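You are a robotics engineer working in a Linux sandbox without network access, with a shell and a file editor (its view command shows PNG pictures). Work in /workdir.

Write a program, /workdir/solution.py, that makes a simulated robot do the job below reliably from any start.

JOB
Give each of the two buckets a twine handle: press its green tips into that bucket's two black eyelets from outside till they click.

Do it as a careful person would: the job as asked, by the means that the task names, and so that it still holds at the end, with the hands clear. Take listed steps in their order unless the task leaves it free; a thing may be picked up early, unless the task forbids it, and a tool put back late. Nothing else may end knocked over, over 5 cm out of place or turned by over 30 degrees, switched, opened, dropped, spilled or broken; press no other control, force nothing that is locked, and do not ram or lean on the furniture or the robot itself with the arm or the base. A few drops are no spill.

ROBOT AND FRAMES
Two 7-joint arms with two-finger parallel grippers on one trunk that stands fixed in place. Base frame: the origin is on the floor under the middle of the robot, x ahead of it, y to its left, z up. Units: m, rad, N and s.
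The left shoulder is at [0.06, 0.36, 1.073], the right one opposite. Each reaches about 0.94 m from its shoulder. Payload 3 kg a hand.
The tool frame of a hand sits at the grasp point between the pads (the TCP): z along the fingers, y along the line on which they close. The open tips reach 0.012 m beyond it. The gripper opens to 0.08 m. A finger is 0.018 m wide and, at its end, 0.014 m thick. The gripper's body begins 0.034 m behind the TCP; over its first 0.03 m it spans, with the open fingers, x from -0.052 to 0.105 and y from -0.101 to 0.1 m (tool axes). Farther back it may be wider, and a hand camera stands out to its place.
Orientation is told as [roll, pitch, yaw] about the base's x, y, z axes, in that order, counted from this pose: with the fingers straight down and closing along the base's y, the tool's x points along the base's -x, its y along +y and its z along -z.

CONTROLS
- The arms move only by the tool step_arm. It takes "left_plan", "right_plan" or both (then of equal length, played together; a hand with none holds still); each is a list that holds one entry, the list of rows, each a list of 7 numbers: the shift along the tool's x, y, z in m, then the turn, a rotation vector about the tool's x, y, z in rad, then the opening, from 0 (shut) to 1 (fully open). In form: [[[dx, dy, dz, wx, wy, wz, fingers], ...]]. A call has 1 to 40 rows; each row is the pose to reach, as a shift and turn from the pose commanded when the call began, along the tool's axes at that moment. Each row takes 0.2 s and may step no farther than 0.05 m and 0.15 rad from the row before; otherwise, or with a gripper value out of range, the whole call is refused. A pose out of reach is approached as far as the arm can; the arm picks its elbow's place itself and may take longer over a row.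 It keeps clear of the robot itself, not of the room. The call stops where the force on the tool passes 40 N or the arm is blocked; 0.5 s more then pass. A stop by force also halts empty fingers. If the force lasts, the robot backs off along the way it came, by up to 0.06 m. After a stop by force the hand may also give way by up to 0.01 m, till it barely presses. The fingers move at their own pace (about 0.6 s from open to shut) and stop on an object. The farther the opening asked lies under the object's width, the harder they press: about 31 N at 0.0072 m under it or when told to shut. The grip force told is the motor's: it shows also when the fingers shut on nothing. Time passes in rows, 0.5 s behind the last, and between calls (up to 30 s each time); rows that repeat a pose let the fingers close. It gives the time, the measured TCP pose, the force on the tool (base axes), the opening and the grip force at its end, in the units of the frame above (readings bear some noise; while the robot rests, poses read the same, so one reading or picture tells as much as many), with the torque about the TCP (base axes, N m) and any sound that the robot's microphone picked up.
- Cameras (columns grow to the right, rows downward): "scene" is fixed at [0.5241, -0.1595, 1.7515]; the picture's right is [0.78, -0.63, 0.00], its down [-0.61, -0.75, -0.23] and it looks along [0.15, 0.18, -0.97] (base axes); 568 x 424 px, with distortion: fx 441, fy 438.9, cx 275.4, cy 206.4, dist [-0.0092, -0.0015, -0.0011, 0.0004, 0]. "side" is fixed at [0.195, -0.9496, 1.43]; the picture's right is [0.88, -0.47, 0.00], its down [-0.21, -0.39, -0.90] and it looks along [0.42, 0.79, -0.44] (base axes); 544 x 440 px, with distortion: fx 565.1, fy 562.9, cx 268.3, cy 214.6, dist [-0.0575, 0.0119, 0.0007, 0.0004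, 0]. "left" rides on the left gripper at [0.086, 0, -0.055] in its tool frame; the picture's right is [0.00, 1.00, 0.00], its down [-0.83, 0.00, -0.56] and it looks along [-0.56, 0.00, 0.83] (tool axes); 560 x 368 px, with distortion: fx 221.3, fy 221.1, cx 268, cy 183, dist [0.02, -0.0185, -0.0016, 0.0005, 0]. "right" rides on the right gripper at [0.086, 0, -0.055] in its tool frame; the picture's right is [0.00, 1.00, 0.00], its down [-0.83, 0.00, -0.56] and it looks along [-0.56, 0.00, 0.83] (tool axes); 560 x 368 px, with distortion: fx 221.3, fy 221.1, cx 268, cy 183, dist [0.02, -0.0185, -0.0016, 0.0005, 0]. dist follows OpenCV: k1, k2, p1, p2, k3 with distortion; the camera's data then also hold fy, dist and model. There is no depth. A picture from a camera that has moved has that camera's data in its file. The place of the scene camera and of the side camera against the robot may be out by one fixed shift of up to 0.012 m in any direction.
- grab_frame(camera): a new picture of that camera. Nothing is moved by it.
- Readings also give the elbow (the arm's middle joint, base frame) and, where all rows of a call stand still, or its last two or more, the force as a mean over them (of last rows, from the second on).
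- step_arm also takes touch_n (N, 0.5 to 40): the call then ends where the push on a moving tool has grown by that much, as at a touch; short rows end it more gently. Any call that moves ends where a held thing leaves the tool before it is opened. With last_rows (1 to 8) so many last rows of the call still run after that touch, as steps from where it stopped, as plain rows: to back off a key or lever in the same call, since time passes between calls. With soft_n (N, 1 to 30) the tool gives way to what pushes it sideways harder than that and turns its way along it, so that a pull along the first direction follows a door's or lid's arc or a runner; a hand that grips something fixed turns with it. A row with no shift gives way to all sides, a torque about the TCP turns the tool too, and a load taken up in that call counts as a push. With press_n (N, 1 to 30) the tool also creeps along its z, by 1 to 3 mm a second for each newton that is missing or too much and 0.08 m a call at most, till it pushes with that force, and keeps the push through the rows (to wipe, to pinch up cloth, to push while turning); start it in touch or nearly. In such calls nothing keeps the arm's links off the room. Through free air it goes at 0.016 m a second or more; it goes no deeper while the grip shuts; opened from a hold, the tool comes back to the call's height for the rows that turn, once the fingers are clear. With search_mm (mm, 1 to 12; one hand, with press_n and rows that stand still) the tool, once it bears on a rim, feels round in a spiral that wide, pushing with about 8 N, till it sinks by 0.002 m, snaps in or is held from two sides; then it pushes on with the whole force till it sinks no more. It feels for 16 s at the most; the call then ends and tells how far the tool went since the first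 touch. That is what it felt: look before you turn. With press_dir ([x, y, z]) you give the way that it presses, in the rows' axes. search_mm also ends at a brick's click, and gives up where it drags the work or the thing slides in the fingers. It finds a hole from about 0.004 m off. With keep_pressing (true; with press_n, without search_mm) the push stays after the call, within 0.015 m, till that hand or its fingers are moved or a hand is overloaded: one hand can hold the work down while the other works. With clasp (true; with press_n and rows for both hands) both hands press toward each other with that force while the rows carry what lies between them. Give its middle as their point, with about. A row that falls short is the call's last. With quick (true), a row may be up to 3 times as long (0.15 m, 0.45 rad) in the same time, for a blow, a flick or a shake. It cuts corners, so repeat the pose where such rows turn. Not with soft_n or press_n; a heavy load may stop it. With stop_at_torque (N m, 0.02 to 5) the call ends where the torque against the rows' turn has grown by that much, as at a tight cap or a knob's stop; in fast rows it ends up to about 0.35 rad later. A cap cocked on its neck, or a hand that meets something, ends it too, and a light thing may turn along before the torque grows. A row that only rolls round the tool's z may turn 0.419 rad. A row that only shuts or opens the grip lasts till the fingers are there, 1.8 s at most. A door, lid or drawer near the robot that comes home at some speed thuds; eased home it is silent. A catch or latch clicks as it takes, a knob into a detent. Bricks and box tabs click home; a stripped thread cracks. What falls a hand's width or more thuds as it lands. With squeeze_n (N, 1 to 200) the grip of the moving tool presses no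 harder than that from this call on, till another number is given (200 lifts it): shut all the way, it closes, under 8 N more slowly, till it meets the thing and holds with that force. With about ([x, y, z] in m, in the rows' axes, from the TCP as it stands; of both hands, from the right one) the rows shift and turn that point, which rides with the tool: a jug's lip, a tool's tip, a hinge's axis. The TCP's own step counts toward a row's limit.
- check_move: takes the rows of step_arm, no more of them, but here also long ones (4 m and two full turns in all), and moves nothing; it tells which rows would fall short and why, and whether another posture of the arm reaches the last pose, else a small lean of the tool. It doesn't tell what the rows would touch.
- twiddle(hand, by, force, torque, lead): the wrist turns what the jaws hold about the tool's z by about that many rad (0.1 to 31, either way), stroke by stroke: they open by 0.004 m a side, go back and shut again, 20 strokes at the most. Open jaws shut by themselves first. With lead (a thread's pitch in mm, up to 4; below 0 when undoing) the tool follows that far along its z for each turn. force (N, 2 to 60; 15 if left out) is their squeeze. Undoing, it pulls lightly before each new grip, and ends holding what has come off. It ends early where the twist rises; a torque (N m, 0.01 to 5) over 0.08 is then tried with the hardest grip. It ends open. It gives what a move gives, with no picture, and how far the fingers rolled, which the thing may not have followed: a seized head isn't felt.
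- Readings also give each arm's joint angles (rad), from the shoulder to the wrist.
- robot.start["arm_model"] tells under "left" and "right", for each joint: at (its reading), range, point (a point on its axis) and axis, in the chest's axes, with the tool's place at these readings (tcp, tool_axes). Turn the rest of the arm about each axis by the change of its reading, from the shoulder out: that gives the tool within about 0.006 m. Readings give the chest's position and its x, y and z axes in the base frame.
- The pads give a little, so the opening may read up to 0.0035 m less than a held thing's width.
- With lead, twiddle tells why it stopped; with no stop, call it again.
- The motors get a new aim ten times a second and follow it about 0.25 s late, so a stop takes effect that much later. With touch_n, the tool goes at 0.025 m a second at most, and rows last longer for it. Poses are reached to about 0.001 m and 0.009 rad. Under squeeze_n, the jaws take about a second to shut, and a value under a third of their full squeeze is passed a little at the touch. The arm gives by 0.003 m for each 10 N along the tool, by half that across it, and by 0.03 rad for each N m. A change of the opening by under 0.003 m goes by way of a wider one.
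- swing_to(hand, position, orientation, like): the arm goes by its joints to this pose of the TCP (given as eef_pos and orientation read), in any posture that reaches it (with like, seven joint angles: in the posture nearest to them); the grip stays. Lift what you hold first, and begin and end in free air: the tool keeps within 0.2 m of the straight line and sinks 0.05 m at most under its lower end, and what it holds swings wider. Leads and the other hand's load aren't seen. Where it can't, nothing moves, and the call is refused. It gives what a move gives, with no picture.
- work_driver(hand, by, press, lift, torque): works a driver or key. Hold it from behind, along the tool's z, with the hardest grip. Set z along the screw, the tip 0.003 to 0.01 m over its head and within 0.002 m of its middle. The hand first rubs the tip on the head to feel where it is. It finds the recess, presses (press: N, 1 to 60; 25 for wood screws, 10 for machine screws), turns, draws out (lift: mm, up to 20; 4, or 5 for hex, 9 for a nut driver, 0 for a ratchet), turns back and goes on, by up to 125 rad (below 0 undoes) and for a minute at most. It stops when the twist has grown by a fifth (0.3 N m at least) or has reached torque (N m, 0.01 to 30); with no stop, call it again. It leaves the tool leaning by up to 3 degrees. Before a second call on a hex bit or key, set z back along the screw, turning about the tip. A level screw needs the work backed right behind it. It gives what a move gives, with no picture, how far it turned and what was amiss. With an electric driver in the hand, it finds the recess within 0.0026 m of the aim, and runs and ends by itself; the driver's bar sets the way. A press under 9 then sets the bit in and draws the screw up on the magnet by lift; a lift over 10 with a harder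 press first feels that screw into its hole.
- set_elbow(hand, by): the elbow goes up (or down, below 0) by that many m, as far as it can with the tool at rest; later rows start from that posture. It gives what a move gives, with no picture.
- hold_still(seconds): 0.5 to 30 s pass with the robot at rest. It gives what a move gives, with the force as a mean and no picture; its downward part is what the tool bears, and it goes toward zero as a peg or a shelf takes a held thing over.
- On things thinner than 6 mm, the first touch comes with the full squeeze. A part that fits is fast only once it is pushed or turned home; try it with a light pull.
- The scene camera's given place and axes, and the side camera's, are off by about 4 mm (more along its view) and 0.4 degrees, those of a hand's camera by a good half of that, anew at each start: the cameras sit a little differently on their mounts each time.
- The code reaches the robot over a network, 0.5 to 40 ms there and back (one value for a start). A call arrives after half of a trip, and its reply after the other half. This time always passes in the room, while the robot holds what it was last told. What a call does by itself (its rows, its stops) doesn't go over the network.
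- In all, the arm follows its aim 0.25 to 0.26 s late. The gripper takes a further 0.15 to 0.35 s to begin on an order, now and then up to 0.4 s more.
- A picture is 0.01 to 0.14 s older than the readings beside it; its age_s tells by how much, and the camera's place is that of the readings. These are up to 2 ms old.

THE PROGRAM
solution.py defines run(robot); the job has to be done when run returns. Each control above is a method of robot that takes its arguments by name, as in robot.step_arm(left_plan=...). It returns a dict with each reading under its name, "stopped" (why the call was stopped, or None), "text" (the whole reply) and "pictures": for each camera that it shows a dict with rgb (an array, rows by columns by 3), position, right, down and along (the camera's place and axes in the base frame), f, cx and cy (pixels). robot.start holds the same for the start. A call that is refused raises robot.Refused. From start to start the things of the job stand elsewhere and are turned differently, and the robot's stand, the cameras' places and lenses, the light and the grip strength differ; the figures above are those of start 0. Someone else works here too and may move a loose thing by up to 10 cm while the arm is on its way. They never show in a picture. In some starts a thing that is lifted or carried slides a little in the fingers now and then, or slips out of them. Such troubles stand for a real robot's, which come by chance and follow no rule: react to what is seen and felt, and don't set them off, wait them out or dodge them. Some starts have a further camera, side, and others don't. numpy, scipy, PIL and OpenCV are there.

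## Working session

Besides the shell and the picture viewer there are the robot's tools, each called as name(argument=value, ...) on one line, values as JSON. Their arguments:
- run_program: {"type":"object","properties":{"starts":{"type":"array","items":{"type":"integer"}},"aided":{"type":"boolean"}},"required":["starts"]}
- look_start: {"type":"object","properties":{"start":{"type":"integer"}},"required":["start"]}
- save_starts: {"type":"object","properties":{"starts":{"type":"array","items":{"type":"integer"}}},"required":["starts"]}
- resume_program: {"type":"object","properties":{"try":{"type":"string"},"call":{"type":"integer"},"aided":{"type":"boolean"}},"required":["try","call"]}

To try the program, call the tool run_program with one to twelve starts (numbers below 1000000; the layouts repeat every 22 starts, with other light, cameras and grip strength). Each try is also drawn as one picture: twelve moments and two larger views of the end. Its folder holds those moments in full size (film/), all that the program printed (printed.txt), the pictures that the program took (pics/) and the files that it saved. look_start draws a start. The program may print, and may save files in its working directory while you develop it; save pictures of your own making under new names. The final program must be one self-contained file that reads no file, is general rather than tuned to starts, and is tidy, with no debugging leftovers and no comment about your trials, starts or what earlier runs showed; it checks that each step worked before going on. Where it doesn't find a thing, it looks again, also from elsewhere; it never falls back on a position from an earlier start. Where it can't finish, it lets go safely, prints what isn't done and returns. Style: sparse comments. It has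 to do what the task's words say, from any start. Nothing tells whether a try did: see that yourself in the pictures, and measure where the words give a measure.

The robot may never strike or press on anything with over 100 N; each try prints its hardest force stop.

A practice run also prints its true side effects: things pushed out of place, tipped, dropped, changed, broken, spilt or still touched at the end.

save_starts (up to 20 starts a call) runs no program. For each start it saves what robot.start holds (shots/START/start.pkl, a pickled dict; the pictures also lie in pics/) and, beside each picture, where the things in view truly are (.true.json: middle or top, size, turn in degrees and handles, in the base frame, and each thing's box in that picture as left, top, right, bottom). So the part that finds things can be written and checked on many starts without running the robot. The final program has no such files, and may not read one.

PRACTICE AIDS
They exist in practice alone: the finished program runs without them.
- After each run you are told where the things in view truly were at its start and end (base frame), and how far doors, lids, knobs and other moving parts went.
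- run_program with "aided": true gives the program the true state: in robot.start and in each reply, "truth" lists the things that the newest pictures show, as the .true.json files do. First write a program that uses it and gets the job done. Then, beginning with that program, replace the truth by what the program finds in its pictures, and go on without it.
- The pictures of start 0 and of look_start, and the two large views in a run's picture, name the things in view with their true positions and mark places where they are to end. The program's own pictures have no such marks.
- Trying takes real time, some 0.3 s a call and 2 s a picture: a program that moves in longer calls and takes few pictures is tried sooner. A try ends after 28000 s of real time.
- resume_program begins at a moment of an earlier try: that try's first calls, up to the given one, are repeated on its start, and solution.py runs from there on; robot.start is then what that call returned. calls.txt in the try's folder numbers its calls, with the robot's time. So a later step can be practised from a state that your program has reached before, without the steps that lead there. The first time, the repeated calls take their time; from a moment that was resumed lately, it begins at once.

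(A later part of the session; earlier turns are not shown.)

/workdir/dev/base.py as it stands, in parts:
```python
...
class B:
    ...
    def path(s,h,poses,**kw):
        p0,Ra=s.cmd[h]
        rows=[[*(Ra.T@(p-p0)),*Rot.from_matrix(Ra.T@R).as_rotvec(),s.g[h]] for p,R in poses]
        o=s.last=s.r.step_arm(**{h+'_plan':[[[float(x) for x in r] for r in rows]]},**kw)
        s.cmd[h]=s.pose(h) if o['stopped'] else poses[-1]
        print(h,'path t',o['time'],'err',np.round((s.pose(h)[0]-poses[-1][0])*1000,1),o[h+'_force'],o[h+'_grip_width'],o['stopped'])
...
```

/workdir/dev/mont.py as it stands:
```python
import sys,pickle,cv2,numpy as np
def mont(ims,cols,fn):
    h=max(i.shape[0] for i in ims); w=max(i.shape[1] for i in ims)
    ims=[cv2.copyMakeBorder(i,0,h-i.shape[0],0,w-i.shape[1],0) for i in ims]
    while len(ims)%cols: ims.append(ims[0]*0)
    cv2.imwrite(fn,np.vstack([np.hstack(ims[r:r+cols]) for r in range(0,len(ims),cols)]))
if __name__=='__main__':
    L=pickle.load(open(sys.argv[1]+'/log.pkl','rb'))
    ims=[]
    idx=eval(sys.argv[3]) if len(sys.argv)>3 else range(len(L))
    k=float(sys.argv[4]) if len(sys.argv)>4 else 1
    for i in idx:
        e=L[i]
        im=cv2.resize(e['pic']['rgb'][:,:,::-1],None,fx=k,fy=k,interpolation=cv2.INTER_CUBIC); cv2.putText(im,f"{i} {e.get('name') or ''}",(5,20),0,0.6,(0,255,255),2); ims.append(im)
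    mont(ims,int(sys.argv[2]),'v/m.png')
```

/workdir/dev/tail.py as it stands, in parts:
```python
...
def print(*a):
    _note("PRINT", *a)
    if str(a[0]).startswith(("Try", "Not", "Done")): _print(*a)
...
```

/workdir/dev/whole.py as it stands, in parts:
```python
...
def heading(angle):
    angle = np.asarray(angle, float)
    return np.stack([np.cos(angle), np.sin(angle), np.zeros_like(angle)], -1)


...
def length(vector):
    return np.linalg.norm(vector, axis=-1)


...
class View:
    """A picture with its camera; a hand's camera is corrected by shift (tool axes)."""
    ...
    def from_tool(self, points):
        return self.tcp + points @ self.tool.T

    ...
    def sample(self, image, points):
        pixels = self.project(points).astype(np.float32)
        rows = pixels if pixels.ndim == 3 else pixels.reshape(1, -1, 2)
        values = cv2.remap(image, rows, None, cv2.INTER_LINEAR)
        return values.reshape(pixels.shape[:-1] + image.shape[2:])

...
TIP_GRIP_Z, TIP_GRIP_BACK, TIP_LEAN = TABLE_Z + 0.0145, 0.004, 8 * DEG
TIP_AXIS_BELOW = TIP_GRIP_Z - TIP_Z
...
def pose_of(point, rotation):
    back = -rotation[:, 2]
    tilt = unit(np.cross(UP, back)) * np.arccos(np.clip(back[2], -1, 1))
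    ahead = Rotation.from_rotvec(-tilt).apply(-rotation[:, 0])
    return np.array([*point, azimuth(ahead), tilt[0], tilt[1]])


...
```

View /workdir/runs/007_start4/film.png

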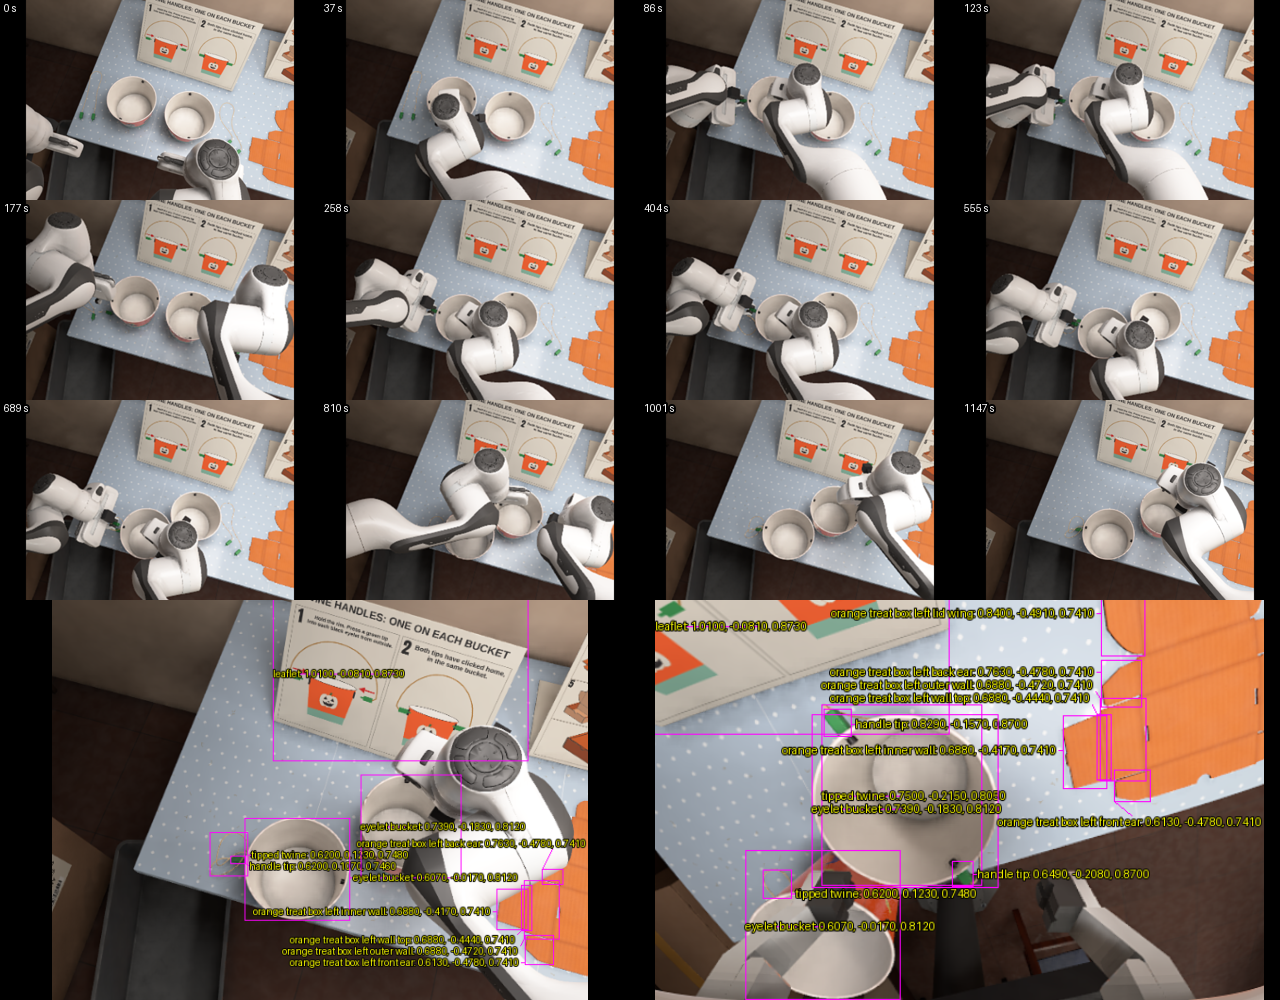

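```bash
cd /workdir && grep -n "held\|pic.*\|Trying\|snap" runs/007_start4/trace.txt | grep -B1 "held\|Trying\|snap" | cut -c1-170 | tail -40
cat > dev/crop.py <<'EOF'
import sys,pickle;sys.path.insert(0,'dev')
from mont import *
L=pickle.load(open(sys.argv[1]+'/log.pkl','rb'))
idx=eval(sys.argv[3]); x0,y0,x1,y1=eval(sys.argv[4]); k=float(sys.argv[5])
ims=[]
for i in idx:
    im=cv2.resize(L[i]['pic']['rgb'][y0:y1,x0:x1,::-1],None,fx=k,fy=k,interpolation=cv2.INTER_CUBIC); cv2.putText(im,f"{i} {L[i]['name']}",(5,20),0,0.5,(0,255,255),1); ims.append(im)
mont(ims,int(sys.argv[2]),'v/m.png')
EOF
python3 - <<'EOF'
import pickle
L=pickle.load(open('/workdir/runs/007_start4/log.pkl','rb'))
print([(i,e['cam'][0]) for i,e in enumerate(L) if 'press_in' in e['name']])
EOF
```

```text
619:PRINT held [ 2.1  0.1 37.1] 0.143
630:PRINT Trying again: the tip didn't click
--
676:  [468] pic 62 left
677:PRINT held [ 3.4 -0.9 35.3] 0.115
692:  [479] pic 63 left
693:PRINT held [ 3.  -1.  36.3] 0.101
703:  [488] pic 64 left
704:PRINT held [ 3.  -0.9 35.4] 0.089
719:  [499] pic 65 left
720:PRINT held [ 2.9 -0.7 35.3] 0.09
733:  [508] pic 66 left
734:PRINT held [ 0.3 -0.6 35.2] 0.117
748:  [518] pic 67 left
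749:PRINT held [ 1.1 -0.7 35.3] 0.111
765:PRINT Trying again: the tip didn't click
--
827:  [572] pic 74 right
828:PRINT held [-0.7  1.3 17.4] 0.044
838:  [581] pic 75 right
839:PRINT held [-0.  1. 17.] 0.038
856:  [594] pic 76 right
857:PRINT held [-0.5  1.2 19.1] 0.043
871:  [604] pic 77 right
872:PRINT held [-0.   1.  18.2] 0.037
889:  [617] pic 78 right
890:PRINT held [ 0.   1.  18.4] 0.041
907:  [630] pic 79 right
908:PRINT held [-0.   1.  18.6] 0.043
924:PRINT Trying again: the tip didn't click
--
973:  [675] pic 85 right
974:PRINT held [-0.   1.1 16.4] 0.042
991:  [688] pic 86 right
992:PRINT held [-0.   1.1 16.9] 0.036
1002:  [696] t971.7 right 1 rows [0.7169, -0.2448, 0.878] [  0 -17  80] F [0.0, -7.1, -1.2] w 0.0116   ['heard: snap']
--
1071:  [746] pic 94 right
1072:PRINT held [ 0.   1.8 15.6] 0.032
1084:  [754] t1063.1 right 1 rows [0.7804, -0.2465, 0.8774] [  0 -15  99] F [2.6, -6.4, 0.3] w 0.0113   ['heard: snap']
[(10, 'l'), (11, 'l'), (12, 'l'), (13, 'l'), (14, 'l'), (15, 'l'), (22, 'l'), (23, 'l'), (24, 'l'), (25, 'l'), (26, 'l'), (27, 'l'), (33, 'l'), (39, 'l'), (40, 'l'), (41, 'l'), (42, 'l'), (43, 'l'), (44, 'l'), (51, 'l'), (52, 'l'), (53, 'l'), (54, 'l'), (55, 'l'), (56, 'l'), (62, 'l'), (63, 'l'), (64, 'l'), (65, 'l'), (66, 'l'), (67, 'l'), (74, 'r'), (75, 'r'), (76, 'r'), (77, 'r'), (78, 'r'), (79, 'r'), (85, 'r'), (86, 'r'), (94, 'r')]
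```

```bash
cd /workdir && python3 dev/crop.py runs/007_start4 3 "[10,11,22,74,85,94]" "(215,190,330,320)" 4
```

```text
(no output)
```

View /workdir/v/m.png

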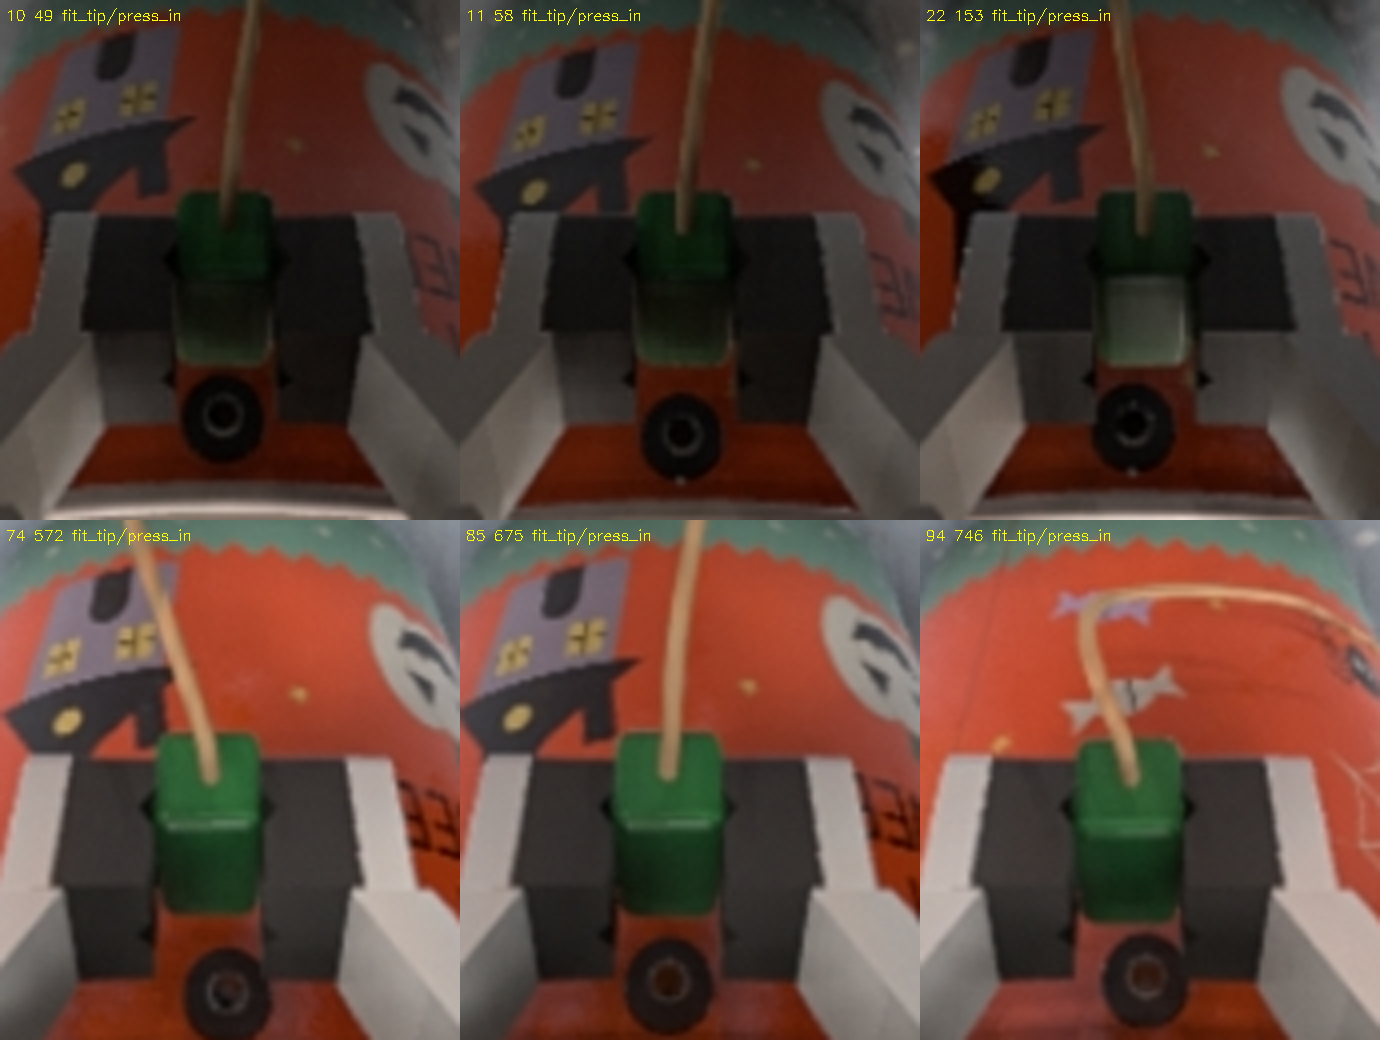

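```bash
cd /workdir && sed -n '985,1175p' runs/007_start4/trace.txt | cut -c1-175 | grep -v " 1 rows.*w 0.0[0-9]* *$"
```

```text
PRINT depth 8.6 push 6.1 clicks 0
PRINT depth 9.6 push 6.0 clicks 0
  [686] t962.7 right 12 rows [0.7091, -0.2651, 0.8789] [  0 -17  79] F [0.4, 0.0, -0.3] w 0.0116 {'touch_n': 9}  
  [687] t963.6 right 2 rows [0.7058, -0.28, 0.8778] [ 0 -8 78] F [-0.2, -0.7, -0.7] w 0.0116   
  [688] pic 86 right
PRINT held [-0.   1.1 16.9] 0.036
  [689] t965.1 right 4 rows [0.714, -0.2608, 0.8784] [  0 -17  80] F [-0.3, 0.7, 1.0] w 0.0116   
  [694] t970.2 right 9 rows [0.7166, -0.2494, 0.8778] [  0 -17  80] F [-0.3, -5.7, -0.6] w 0.0116 {'touch_n': 7}  
PRINT depth 8.7 push 5.7 clicks 0
PRINT depth 10.7 push 7.0 clicks 0
  [696] t971.7 right 1 rows [0.7169, -0.2448, 0.878] [  0 -17  80] F [0.0, -7.1, -1.2] w 0.0116   ['heard: snap']
PRINT depth 13.3 push 7.0 clicks 1
>> let_go right
  [699] t974.8 right 4 rows [0.7142, -0.246, 0.9429] [  0 -17  80] F [-1.3, -1.4, 0.0] w 0.0244   
  [700] pic 87 right
>> let_go left
  [702] t977.2 left 4 rows [0.7267, -0.0688, 0.9448] [-7  0  7] F [-0.2, -0.2, -0.2] w 0.0237   
> survey right
  [703] t981.6 left 19 rows [0.4953, 0.4214, 1.0312] [  0   0 -46] F [0.7, -0.7, 0.4] w 0.0237   
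  [704] t984.1 right 10 rows [0.4983, -0.4194, 1.029] [ 0  0 46] F [0.1, -0.8, 0.3] w 0.0244   
  [705] t986.8 left 11 rows [0.6328, 0.1342, 1.0182] [ 0 15  0] F [0.5, 1.6, 0.6] w 0.0794   
  [706] t989.1 right 9 rows [0.6342, -0.302, 1.0217] [ 0 15  0] F [0.2, 0.2, -0.1] w 0.0798   
  [707] pic 88 left
  [708] pic 89 right
    obs B[  0.607   -0.0159 -90.7302] B[ 0.7326 -0.1504 78.5992] T(0.5996,0.0674,-158,e2.31) T(0.6178,0.1119,-76,e0.36) T(0.6848,-0.3088,147,e7.28)
> fit_tip right
PLAN from [ 0.733 -0.15  78.599] (np.float64(7.9), array([ 0.685, -0.309,  0.746]), 0, ['right@-150/-1->(0.781,-0.134,-80)'], 'left@198/-1->(0.765,-0.150,-80)')
>> move_bucket right
  [709] t992.5 left 11 rows [0.4999, 0.4201, 1.0343] [  0   0 -46] F [0.0, -0.8, -0.2] w 0.0794   
>>> make_stroke right
>>>> grip_bucket right
  [710] t997.8 right 24 rows [0.7189, -0.2529, 0.9678] [  1  -8 136] F [-0.9, 0.0, -0.5] w 0.0241   
  [711] t1000.5 right 11 rows [0.7584, -0.2278, 0.9436] [  -7    0 -162] F [-0.5, 0.1, -0.1] w 0.0241   
  [712] pic 90 right
    obs B[ 0.7348 -0.1501 78.983 ] T(0.6866,-0.3097,153,e7.36)
  [713] t1001.7 right 2 rows [0.7626, -0.2328, 0.9073] [  -7    0 -161] F [-0.5, -0.5, 1.1] w 0.0241   
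  [714] t1003.6 right 2 rows [0.7618, -0.2289, 0.87] [  -7    0 -161] F [0.3, -0.4, 0.1] w 0.0241 {'touch_n': 4}  
  [717] t1010.8 right 24 rows [0.6812, -0.1651, 0.8736] [ -7   0 108] F [-0.8, -0.2, -0.5] w 0.0005   
  [718] t1014.9 right 18 rows [0.7281, -0.0699, 0.8708] [-7  0 40] F [-0.4, -0.1, 2.1] w 0.0005   
>>> let_go right
  [722] t1019.1 right 4 rows [0.7272, -0.0692, 0.9431] [-7  0 39] F [0.3, 0.1, -0.6] w 0.0246   
>> take_tip right
  [723] t1023.7 right 20 rows [0.6906, -0.3131, 0.9437] [  0  -8 153] F [0.8, 0.3, -0.5] w 0.0284   
  [724] pic 91 right
    obs B[  0.611   -0.0231 -90.1458] B[  0.7827  -0.1393 -85.2886] T(0.6864,-0.3103,146,e8.06)
  [725] t1024.8 right 2 rows [0.6897, -0.3123, 0.9425] [  0  -8 146] F [0.6, -0.4, 0.1] w 0.0284   
  [726] t1031.6 right 6 rows [0.6882, -0.313, 0.7852] [  0  -8 146] F [0.9, -0.5, -0.2] w 0.0284 {'touch_n': 5}  
  [727] pic 92 right
  [731] t1034.8 right 1 rows [0.6894, -0.3101, 0.7551] [  0  -8 146] F [0.3, 0.0, -0.8] w 0.0284 {'touch_n': 3}  
>> carry_tip right
  [735] t1042.0 right 20 rows [0.7885, -0.2876, 0.881] [  0  -8 100] F [-1.1, -0.6, -0.1] w 0.0113   
>> make_stroke right
>>> grip_bucket right
  [736] t1046.5 left 19 rows [0.7463, -0.061, 0.9435] [-7  0 23] F [-0.2, 0.2, -0.9] w 0.0244   
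  [737] pic 93 left
    obs B[  0.7802  -0.1337 -80.6262]
  [738] t1047.5 left 2 rows [0.7399, -0.0576, 0.9067] [-7  0 27] F [0.5, -0.3, 0.4] w 0.0244   
  [739] t1049.5 left 2 rows [0.7411, -0.0627, 0.8702] [-7  0 27] F [-0.5, -0.2, 0.2] w 0.0244 {'touch_n': 4}  
  [743] t1053.5 left 5 rows [0.7235, -0.0766, 0.8715] [-7  0 28] F [0.1, 0.0, 0.6] w 0.0006   
>> press_in right 0
  [746] pic 94 right
PRINT held [ 0.   1.8 15.6] 0.032
  [747] t1056.6 right 5 rows [0.7808, -0.2599, 0.8765] [  0 -16  98] F [-0.2, -0.3, 0.6] w 0.0113   
  [750] t1060.3 right 8 rows [0.7811, -0.2513, 0.8777] [  0 -15  99] F [-0.2, 0.4, -0.7] w 0.0113 {'touch_n': 7} stopped in row 8 (right hand): the force on the tool changed b
PRINT depth 5.5 push -0.6 clicks 0
PRINT depth 6.5 push 2.8 clicks 0
PRINT depth 6.9 push 3.8 clicks 0
PRINT depth 7.9 push 6.5 clicks 0
  [754] t1063.1 right 1 rows [0.7804, -0.2465, 0.8774] [  0 -15  99] F [2.6, -6.4, 0.3] w 0.0113   ['heard: snap']
>> let_go right
  [757] t1066.8 right 4 rows [0.7774, -0.247, 0.942] [  0 -16  99] F [0.0, -1.8, -0.1] w 0.0243   
  [758] pic 95 right
>> let_go left
  [760] t1069.0 left 3 rows [0.7235, -0.0726, 0.9424] [-7  0 28] F [0.4, 0.6, 0.5] w 0.0235   
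> put_back right
>> move_bucket right
  [761] t1073.5 left 19 rows [0.5008, 0.4147, 1.0331] [  0   0 -46] F [-0.8, 0.6, -0.1] w 0.0235   
>>> make_stroke right
>>>> grip_bucket right
  [762] t1075.1 right 5 rows [0.6843, -0.1516, 0.9443] [-7  0 90] F [-0.4, -0.4, -0.8] w 0.0243   
  [763] pic 96 right
    obs B[  0.6085  -0.0215 -90.048 ] B[  0.7625  -0.1507 -81.5678]
  [764] t1076.1 right 2 rows [0.6717, -0.1469, 0.908] [-7  0 89] F [-0.4, -0.1, -0.2] w 0.0243   
  [765] t1078.2 right 2 rows [0.6798, -0.1465, 0.8696] [-7  0 89] F [0.8, 0.5, 0.7] w 0.0243 {'touch_n': 4}  
  [770] t1086.7 right 24 rows [0.7386, -0.2627, 0.8731] [ -7   0 178] F [0.0, 0.7, -1.2] w 0.0005   
  [771] t1087.8 right 3 rows [0.7475, -0.2664, 0.8722] [  -7    0 -174] F [-0.2, -0.7, -0.3] w 0.0005   
>>> let_go right
  [773] t1090.3 right 4 rows [0.7465, -0.2664, 0.9418] [  -7    0 -174] F [1.2, 0.1, -0.7] w 0.0245   
> survey left
  [774] t1095.6 right 24 rows [0.5097, -0.4146, 1.0271] [ 0  0 51] F [0.0, 0.4, 0.7] w 0.0245   
  [776] t1099.1 left 11 rows [0.6255, 0.1194, 1.0178] [ 0 15  0] F [0.1, -0.1, -0.2] w 0.08   
  [777] t1101.4 right 9 rows [0.6289, -0.3217, 1.0204] [ 0 15  0] F [-0.3, 0.1, 0.9] w 0.0798   
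  [778] pic 97 left
  [779] pic 98 right
    obs B[  0.6055  -0.0148 -89.4459] B[ 0.736  -0.1808 17.4501] T(0.5995,0.0673,-158,e3.31)
  [780] t1104.2 right 9 rows [0.5003, -0.4213, 1.0309] [ 0  0 46] F [0.0, 0.9, -0.2] w 0.0798   
  [781] t1107.9 left 16 rows [0.6988, 0.1934, 1.0218] [  0  15 -86] F [0.7, -0.5, 0.2] w 0.08   
  [782] pic 99 left
    obs B[  0.608   -0.0151 -91.196 ] B[ 0.736  -0.1808 17.4501] T(0.5995,0.0673,-158,e4.30)
  [783] t1111.1 left 11 rows [0.4965, 0.4209, 1.0334] [  0   0 -46] F [0.0, 0.6, 0.3] w 0.08   
  [784] t1114.0 right 8 rows [0.6988, -0.4041, 1.0185] [ 0 15 86] F [0.3, 0.9, 0.6] w 0.0798   
  [785] pic 100 right
    obs B[  0.608   -0.0151 -91.196 ] B[ 0.7365 -0.1807 17.3401] T(0.5995,0.0673,-158,e5.30)
  [786] t1117.0 right 8 rows [0.4987, -0.4169, 1.0336] [ 0  0 46] F [-0.2, -0.5, 1.1] w 0.0798   
  [787] t1120.6 left 15 rows [0.5506, -0.0244, 1.0181] [ 0 15  0] F [-0.9, -1.6, -0.2] w 0.08   
  [788] pic 101 left
    obs B[  0.607   -0.016  -90.5923] B[ 0.7381 -0.1821 16.2654] T(0.5995,0.0673,-158,e6.30)
  [789] t1125.0 left 15 rows [0.5002, 0.4181, 1.0317] [  0   0 -46] F [0.3, 0.0, 0.1] w 0.08   
  [790] t1127.3 right 9 rows [0.5507, -0.1819, 1.02] [ 0 15  0] F [-0.2, 0.0, -0.6] w 0.0798   
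  [791] pic 102 right
    obs B[  0.6068  -0.0164 -90.5239] B[ 0.7381 -0.1825 16.0658] T(0.5995,0.0673,-158,e7.29)
  [792] t1131.6 right 9 rows [0.5014, -0.4209, 1.0305] [ 0  0 46] F [0.1, -0.4, -0.5] w 0.0798   
  [793] t1136.5 left 21 rows [0.7378, 0.0169, 1.0205] [   0   15 -161] F [0.9, 0.8, 0.0] w 0.08   
  [794] pic 103 left
    obs B[  0.6071  -0.016  -90.5077] B[ 0.7361 -0.1805 16.7845] T(0.5995,0.0673,-158,e8.29)
  [795] t1142.5 left 21 rows [0.4993, 0.4156, 1.0316] [  0   0 -46] F [-0.4, 0.4, -0.1] w 0.08   
  [796] t1147.3 right 21 rows [0.742, -0.2246, 1.0191] [  0  15 160] F [-0.5, 0.9, 0.1] w 0.0798   
  [797] pic 104 right
    obs B[  0.6071  -0.0167 -90.303 ] B[ 0.7363 -0.1805 17.0404] T(0.5995,0.0673,-158,e9.29)
```

```bash
cd /workdir && grep -n "obs B\|PLAN\|Trying" runs/007_start4/trace.txt | cut -c1-200 | sed -n 5,42p
```

```text
161:PRINT Trying again: the tip didn't click
176:    obs B[  0.7136   0.0649 -71.824 ] B[ 0.7094 -0.1393 14.0014] T(0.6411,0.2239,-168,e2.76) T(0.6725,0.1705,-90,e0.52) T(0.6858,-0.3085,149,e1.54) T(0.6588,-0.3484,145,e1.37)
178:PLAN from [  0.714   0.065 -71.824] (np.float64(3.8), array([0.673, 0.17 , 0.746]), 1, ['left@-90/1->(0.650,0.033,-90)'], 'right@342/-1->(0.650,0.033,-90)')
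185:    obs B[  0.714    0.0646 -71.4987] T(0.6731,0.1698,-92,e1.85)
197:    obs B[  0.6525   0.0399 -90.3577] T(0.6428,0.2245,-172,e3.77) T(0.6742,0.1705,-91,e2.35)
212:    obs B[  0.6502   0.0321 -90.9969] B[ 0.7101 -0.1404 11.3291]
299:PRINT Trying again: the tip didn't click
314:    obs B[  0.6512   0.0248 -91.0906] B[ 0.7105 -0.1455 15.4642] T(0.6413,0.2234,-172,e4.47) T(0.6469,0.1522,-81,e1.13) T(0.6858,-0.3097,148,e1.87) T(0.6587,-0.3493,144,e1.86)
316:PLAN from [  0.651   0.025 -91.091] (np.float64(1.8), array([0.641, 0.223, 0.746]), 1, [], 'right@342/-1->(0.651,0.025,-90)')
323:    obs B[  0.653    0.025  -90.8054] T(0.6420,0.2233,-172,e5.07) T(0.6485,0.1518,-79,e1.43)
338:    obs B[  0.6514   0.0226 -91.0903] B[ 0.7112 -0.1469 12.3884]
347:PRINT Trying again: the eyelet or the held tip is not where it should be
362:    obs B[  0.6513   0.0255 -91.6949] B[ 0.7103 -0.1451 15.338 ] T(0.6485,0.1748,-85,e0.54) T(0.6514,0.1130,-69,e0.70) T(0.6850,-0.3088,147,e2.69) T(0.6587,-0.3487,146,e2.33)
364:PLAN from [  0.651   0.025 -91.695] (np.float64(1.8), array([0.649, 0.175, 0.746]), 1, [], 'right@342/-1->(0.651,0.025,-90)')
370:    obs B[  0.6521   0.0305 -90.6333] T(0.6498,0.1744,-84,e1.02) T(0.6533,0.1132,-70,e0.96)
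386:    obs B[  0.6511   0.0228 -91.6051] B[ 0.7114 -0.1466 12.3959]
487:PRINT Trying again: the tip didn't click
502:    obs B[  0.6527   0.0169 -91.4153] B[ 0.7126 -0.1548 17.0275] T(0.6533,0.1885,63,e0.72) T(0.6519,0.1131,-72,e1.95) T(0.6850,-0.3096,148,e3.23) T(0.6578,-0.3491,145,e3.12)
504:PLAN from [  0.653   0.017 -91.415] (np.float64(5.0), array([0.653, 0.189, 0.746]), 1, ['left@-90/1->(0.605,0.001,-90)'], 'right@342/-1->(0.605,0.001,-90)')
511:    obs B[  0.6529   0.0147 -90.6943] T(0.6529,0.1139,-71,e2.97)
541:    obs B[  0.6066  -0.0003 -91.1136]
630:PRINT Trying again: the tip didn't click
645:    obs B[  0.6063  -0.0057 -90.6553] B[ 0.7111 -0.1569 18.1197] T(0.6152,0.1104,-87,e0.98) T(0.6517,0.1246,-83,e0.63) T(0.6857,-0.3100,145,e3.69) T(0.6589,-0.3496,143,e3.46)
647:PLAN from [  0.606  -0.006 -90.655] (np.float64(3.1), array([0.652, 0.125, 0.746]), 1, [], 'right@342/-1->(0.606,-0.006,-90)')
653:    obs B[  0.6092  -0.0044 -89.4767] T(0.6165,0.1098,-86,e1.39) T(0.6534,0.1244,-84,e1.22)
670:    obs B[  0.6063  -0.0075 -91.0702]
765:PRINT Trying again: the tip didn't click
780:    obs B[  0.6065  -0.0158 -90.6944] B[ 0.7144 -0.1595 17.4067] T(0.5996,0.0671,-153,e0.55) T(0.6856,-0.3091,149,e4.04) T(0.6585,-0.3483,147,e3.98)
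782:PLAN from [ 0.714 -0.159 17.407] (np.float64(3.8), array([ 0.658, -0.348,  0.746]), 1, ['right@-140/1->(0.730,-0.159,80)'], 'left@378/-1->(0.730,-0.159,80)')
789:    obs B[ 0.7154 -0.16   15.5949] T(0.6859,-0.3092,142,e4.39) T(0.6592,-0.3489,142,e4.25)
802:    obs B[ 0.7311 -0.1611 79.8847] T(0.6864,-0.3102,146,e4.84) T(0.6593,-0.3501,146,e5.13)
817:    obs B[  0.6068  -0.0162 -90.6944] B[ 0.7275 -0.154  80.2362]
924:PRINT Trying again: the tip didn't click
939:    obs B[  0.6064  -0.0156 -90.7092] B[ 0.731  -0.1533 78.2408] T(0.5991,0.0673,-155,e1.43) T(0.6179,0.1119,-77,e0.33) T(0.6846,-0.3083,148,e5.34) T(0.6566,-0.3639,-95,e0.44)
941:PLAN from [ 0.731 -0.153 78.241] (np.float64(3.0), array([ 0.657, -0.364,  0.746]), 1, [], 'left@378/-1->(0.731,-0.153,80)')
965:    obs B[  0.6079  -0.0159 -90.7092] B[ 0.734 -0.152 78.353]
1019:    obs B[  0.607   -0.0159 -90.7302] B[ 0.7326 -0.1504 78.5992] T(0.5996,0.0674,-158,e2.31) T(0.6178,0.1119,-76,e0.36) T(0.6848,-0.3088,147,e7.28)
1021:PLAN from [ 0.733 -0.15  78.599] (np.float64(7.9), array([ 0.685, -0.309,  0.746]), 0, ['right@-150/-1->(0.781,-0.134,-80)'], 'left@198/-1->(0.765,-0.150,-80)')
```

```bash
cd /workdir && cat > dev/t6.py <<'EOF'
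import sys,pickle;sys.path.insert(0,'dev')
from whole import *
def view_of(e):
    return View(e['pic'],e['read'][e['cam']+'_grip_width'],e['shift'])
def held_edges(view):
    """Angles, in the tool's x-z plane, under which the camera sees the two ends of the held block."""
    eye = (view.origin - view.tcp) @ view.tool
    middle = np.array([-0.003, 0, 0.009]) - eye
    angles = np.arctan2(middle[2], -middle[0]) + np.arange(-100, 101) * 0.002
    fan = np.stack([-np.cos(angles), 0 * angles, np.sin(angles)], 1) * length(middle) + eye * [1, 0, 1]
    colours = np.median(view.sample(view.smooth, view.from_tool(fan + np.linspace(-0.004, 0.004, 9)[:, None, None] * [0, 1, 0])), 0)
    hue = np.log((colours[:, 1] + 8) / (colours[:, 0] + 8))
    step = ndimage.gaussian_filter1d(hue, 3, order=1)
    out=[]
    for way,window in ((1,np.arange(15,100)),(-1,np.arange(100,186))):
        rough = window[np.argmax(way*step[window])]
        first,last = colours[rough-7],colours[rough+7]
        share = (colours[rough-7:rough+8]-first)@(last-first)/np.sum((last-first)**2)
        out.append((angles[rough+7]-np.clip(share,0,1)[1:-1].sum()*0.002-0.001, way*step[rough]))
    return out,eye
def predicted(eye,ahead,above,lean,rho):
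    along, up = np.array([[-np.cos(lean), 0, np.sin(lean)], [-np.sin(lean), 0, -np.cos(lean)]])
    c=(TIP_GRIP_BACK + ahead) * along + (above - TIP_AXIS_BELOW) * up
    res=[]
    for s in(1,-1):
        p=c+s*((0.011-rho)*along+(0.006-rho)*up)-eye
        res.append(np.arctan2(p[2],-p[0])-s*rho/length(p))
    return np.array(res)
if __name__=='__main__':
    L=pickle.load(open(sys.argv[1]+'/log.pkl','rb'))
    for i,e in enumerate(L):
        if 'press_in' in e['name']:
            v=view_of(e);(f,n),eye=held_edges(v)
            tips=[t for t in e['truth'] if t['name']=='handle tip' and t['centre'][2]>0.8]
            t=min(tips,key=lambda t:length(t['centre']-v.tcp)); yaw=pose_of(v.tcp,v.tool)[3]; d=t['centre']-v.tcp
            print(i,e['cam'][0],np.round((np.array([f[0],n[0]])-predicted(eye,0,0,TIP_LEAN,0.0015))*107,2),np.round([f[1],n[1]],3),'truth',np.round(np.array([d@heading(yaw)-0.0085,d@heading(yaw+np.pi/2),d[2]+0.0085])*1000,1),np.round(e['shift']*1000,1))
EOF
python3 dev/t6.py runs/007_start4
```

```text
10 l [-0.34  0.28] [0.097 0.112] truth [ 0.6 -0.5  0.1] [ 3.8 -1.3 -4.9]
11 l [0.16 0.22] [0.115 0.106] truth [ 0.8 -0.7  0.4] [ 3.8 -1.3 -4.9]
12 l [0.17 0.19] [0.112 0.101] truth [ 0.4 -1.   0. ] [ 3.8 -1.3 -4.9]
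13 l [0.15 0.15] [0.112 0.105] truth [ 0.7 -0.9  0.3] [ 3.8 -1.3 -4.9]
14 l [0.19 0.1 ] [0.107 0.105] truth [ 1.1 -1.2  0.7] [ 3.8 -1.3 -4.9]
15 l [0.18 0.04] [0.115 0.106] truth [ 0.4 -0.4  0.5] [ 3.8 -1.3 -4.9]
22 l [0.03 0.29] [0.087 0.091] truth [-0.3 -1.2  0.3] [ 3.8 -1.3 -4.9]
23 l [0.07 0.3 ] [0.089 0.09 ] truth [-0.3 -0.7  0.2] [ 3.8 -1.3 -4.9]
24 l [0.19 0.37] [0.095 0.083] truth [ 0.4 -0.5  0.3] [ 3.8 -1.3 -4.9]
25 l [0.17 0.37] [0.101 0.08 ] truth [ 0.4 -0.7  0.5] [ 3.8 -1.3 -4.9]
26 l [0.16 0.37] [0.1   0.092] truth [-0.2 -0.4  0.9] [ 3.8 -1.3 -4.9]
27 l [0.16 0.36] [0.097 0.091] truth [ 0.4 -0.7  0.1] [ 3.8 -1.3 -4.9]
33 l [ 0.35 -5.6 ] [0.099 0.066] truth [-0.8 -0.6  0.8] [ 3.8 -1.3 -4.9]
39 l [-9.15  0.77] [0.097 0.078] truth [-0.6 -1.2 -0.2] [ 3.8 -1.3 -4.9]
40 l [0.51 0.85] [0.095 0.087] truth [-0.4 -0.6  0.1] [ 3.8 -1.3 -4.9]
41 l [0.52 0.85] [0.096 0.086] truth [-0.5 -0.8  0. ] [ 3.8 -1.3 -4.9]
42 l [0.52 0.88] [0.098 0.09 ] truth [-0.1 -0.4  0.3] [ 3.8 -1.3 -4.9]
43 l [0.56 0.89] [0.103 0.085] truth [-0.4 -1.   0.9] [ 3.8 -1.3 -4.9]
44 l [0.57 0.87] [0.103 0.087] truth [-1.1 -0.4  0.1] [ 3.8 -1.3 -4.9]
51 l [-1.6 -0.9] [0.088 0.102] truth [ 1.7 -1.   2.2] [ 3.8 -1.3 -4.9]
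52 l [-1.42 -0.87] [0.089 0.095] truth [ 1.5 -0.9  2. ] [ 3.8 -1.3 -4.9]
53 l [-1.27 -0.95] [0.093 0.092] truth [ 0.9 -0.8  1.6] [ 3.8 -1.3 -4.9]
54 l [-1.29 -0.84] [0.095 0.096] truth [ 1.2 -0.8  1.9] [ 3.8 -1.3 -4.9]
55 l [-1.29 -0.93] [0.096 0.106] truth [ 1.7 -0.6  2. ] [ 3.8 -1.3 -4.9]
56 l [-1.34 -0.92] [0.095 0.099] truth [ 1.  -1.3  1.9] [ 3.8 -1.3 -4.9]
62 l [0.14 0.38] [0.094 0.092] truth [ 0.1 -0.3  0.5] [ 3.8 -1.3 -4.9]
63 l [0.37 0.35] [0.099 0.092] truth [-0.2 -1.3  0.6] [ 3.8 -1.3 -4.9]
64 l [0.41 0.49] [0.107 0.095] truth [ 0.1 -0.8  0.4] [ 3.8 -1.3 -4.9]
65 l [0.41 0.48] [0.109 0.092] truth [-0.2 -1.  -0.2] [ 3.8 -1.3 -4.9]
66 l [0.41 0.5 ] [0.104 0.099] truth [ 0. -1. -0.] [ 3.8 -1.3 -4.9]
67 l [0.45 0.52] [0.11  0.089] truth [-0.2 -1.   0. ] [ 3.8 -1.3 -4.9]
74 r [0.48 0.38] [0.129 0.125] truth [-0.7  0.3 -0.1] [1.6 0.6 0.4]
75 r [0.51 0.39] [0.134 0.13 ] truth [-0.1  0.1 -0.2] [1.6 0.6 0.4]
76 r [0.62 0.37] [0.126 0.13 ] truth [-0.4  0.2 -0.4] [1.6 0.6 0.4]
77 r [0.66 0.4 ] [0.126 0.125] truth [-0.8  0.2  0.6] [1.6 0.6 0.4]
78 r [0.6 0.4] [0.131 0.126] truth [-0.2  0.6 -0.2] [1.6 0.6 0.4]
79 r [0.61 0.35] [0.129 0.129] truth [-0.7  0.3 -0.4] [1.6 0.6 0.4]
85 r [0.33 0.57] [0.127 0.113] truth [-1.2  0.8  1.2] [1.6 0.6 0.4]
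86 r [0.31 0.51] [0.137 0.122] truth [-1.2  0.6  0.5] [1.6 0.6 0.4]
94 r [-0.08 -0.35] [0.105 0.124] truth [-0.9  0.1  1.3] [1.6 0.6 0.4]
```

```bash
cd /workdir && python3 dev/crop.py runs/007_start4 3 "[33,39,51]" "(215,190,330,335)" 3.5
```

```text
(no output)
```

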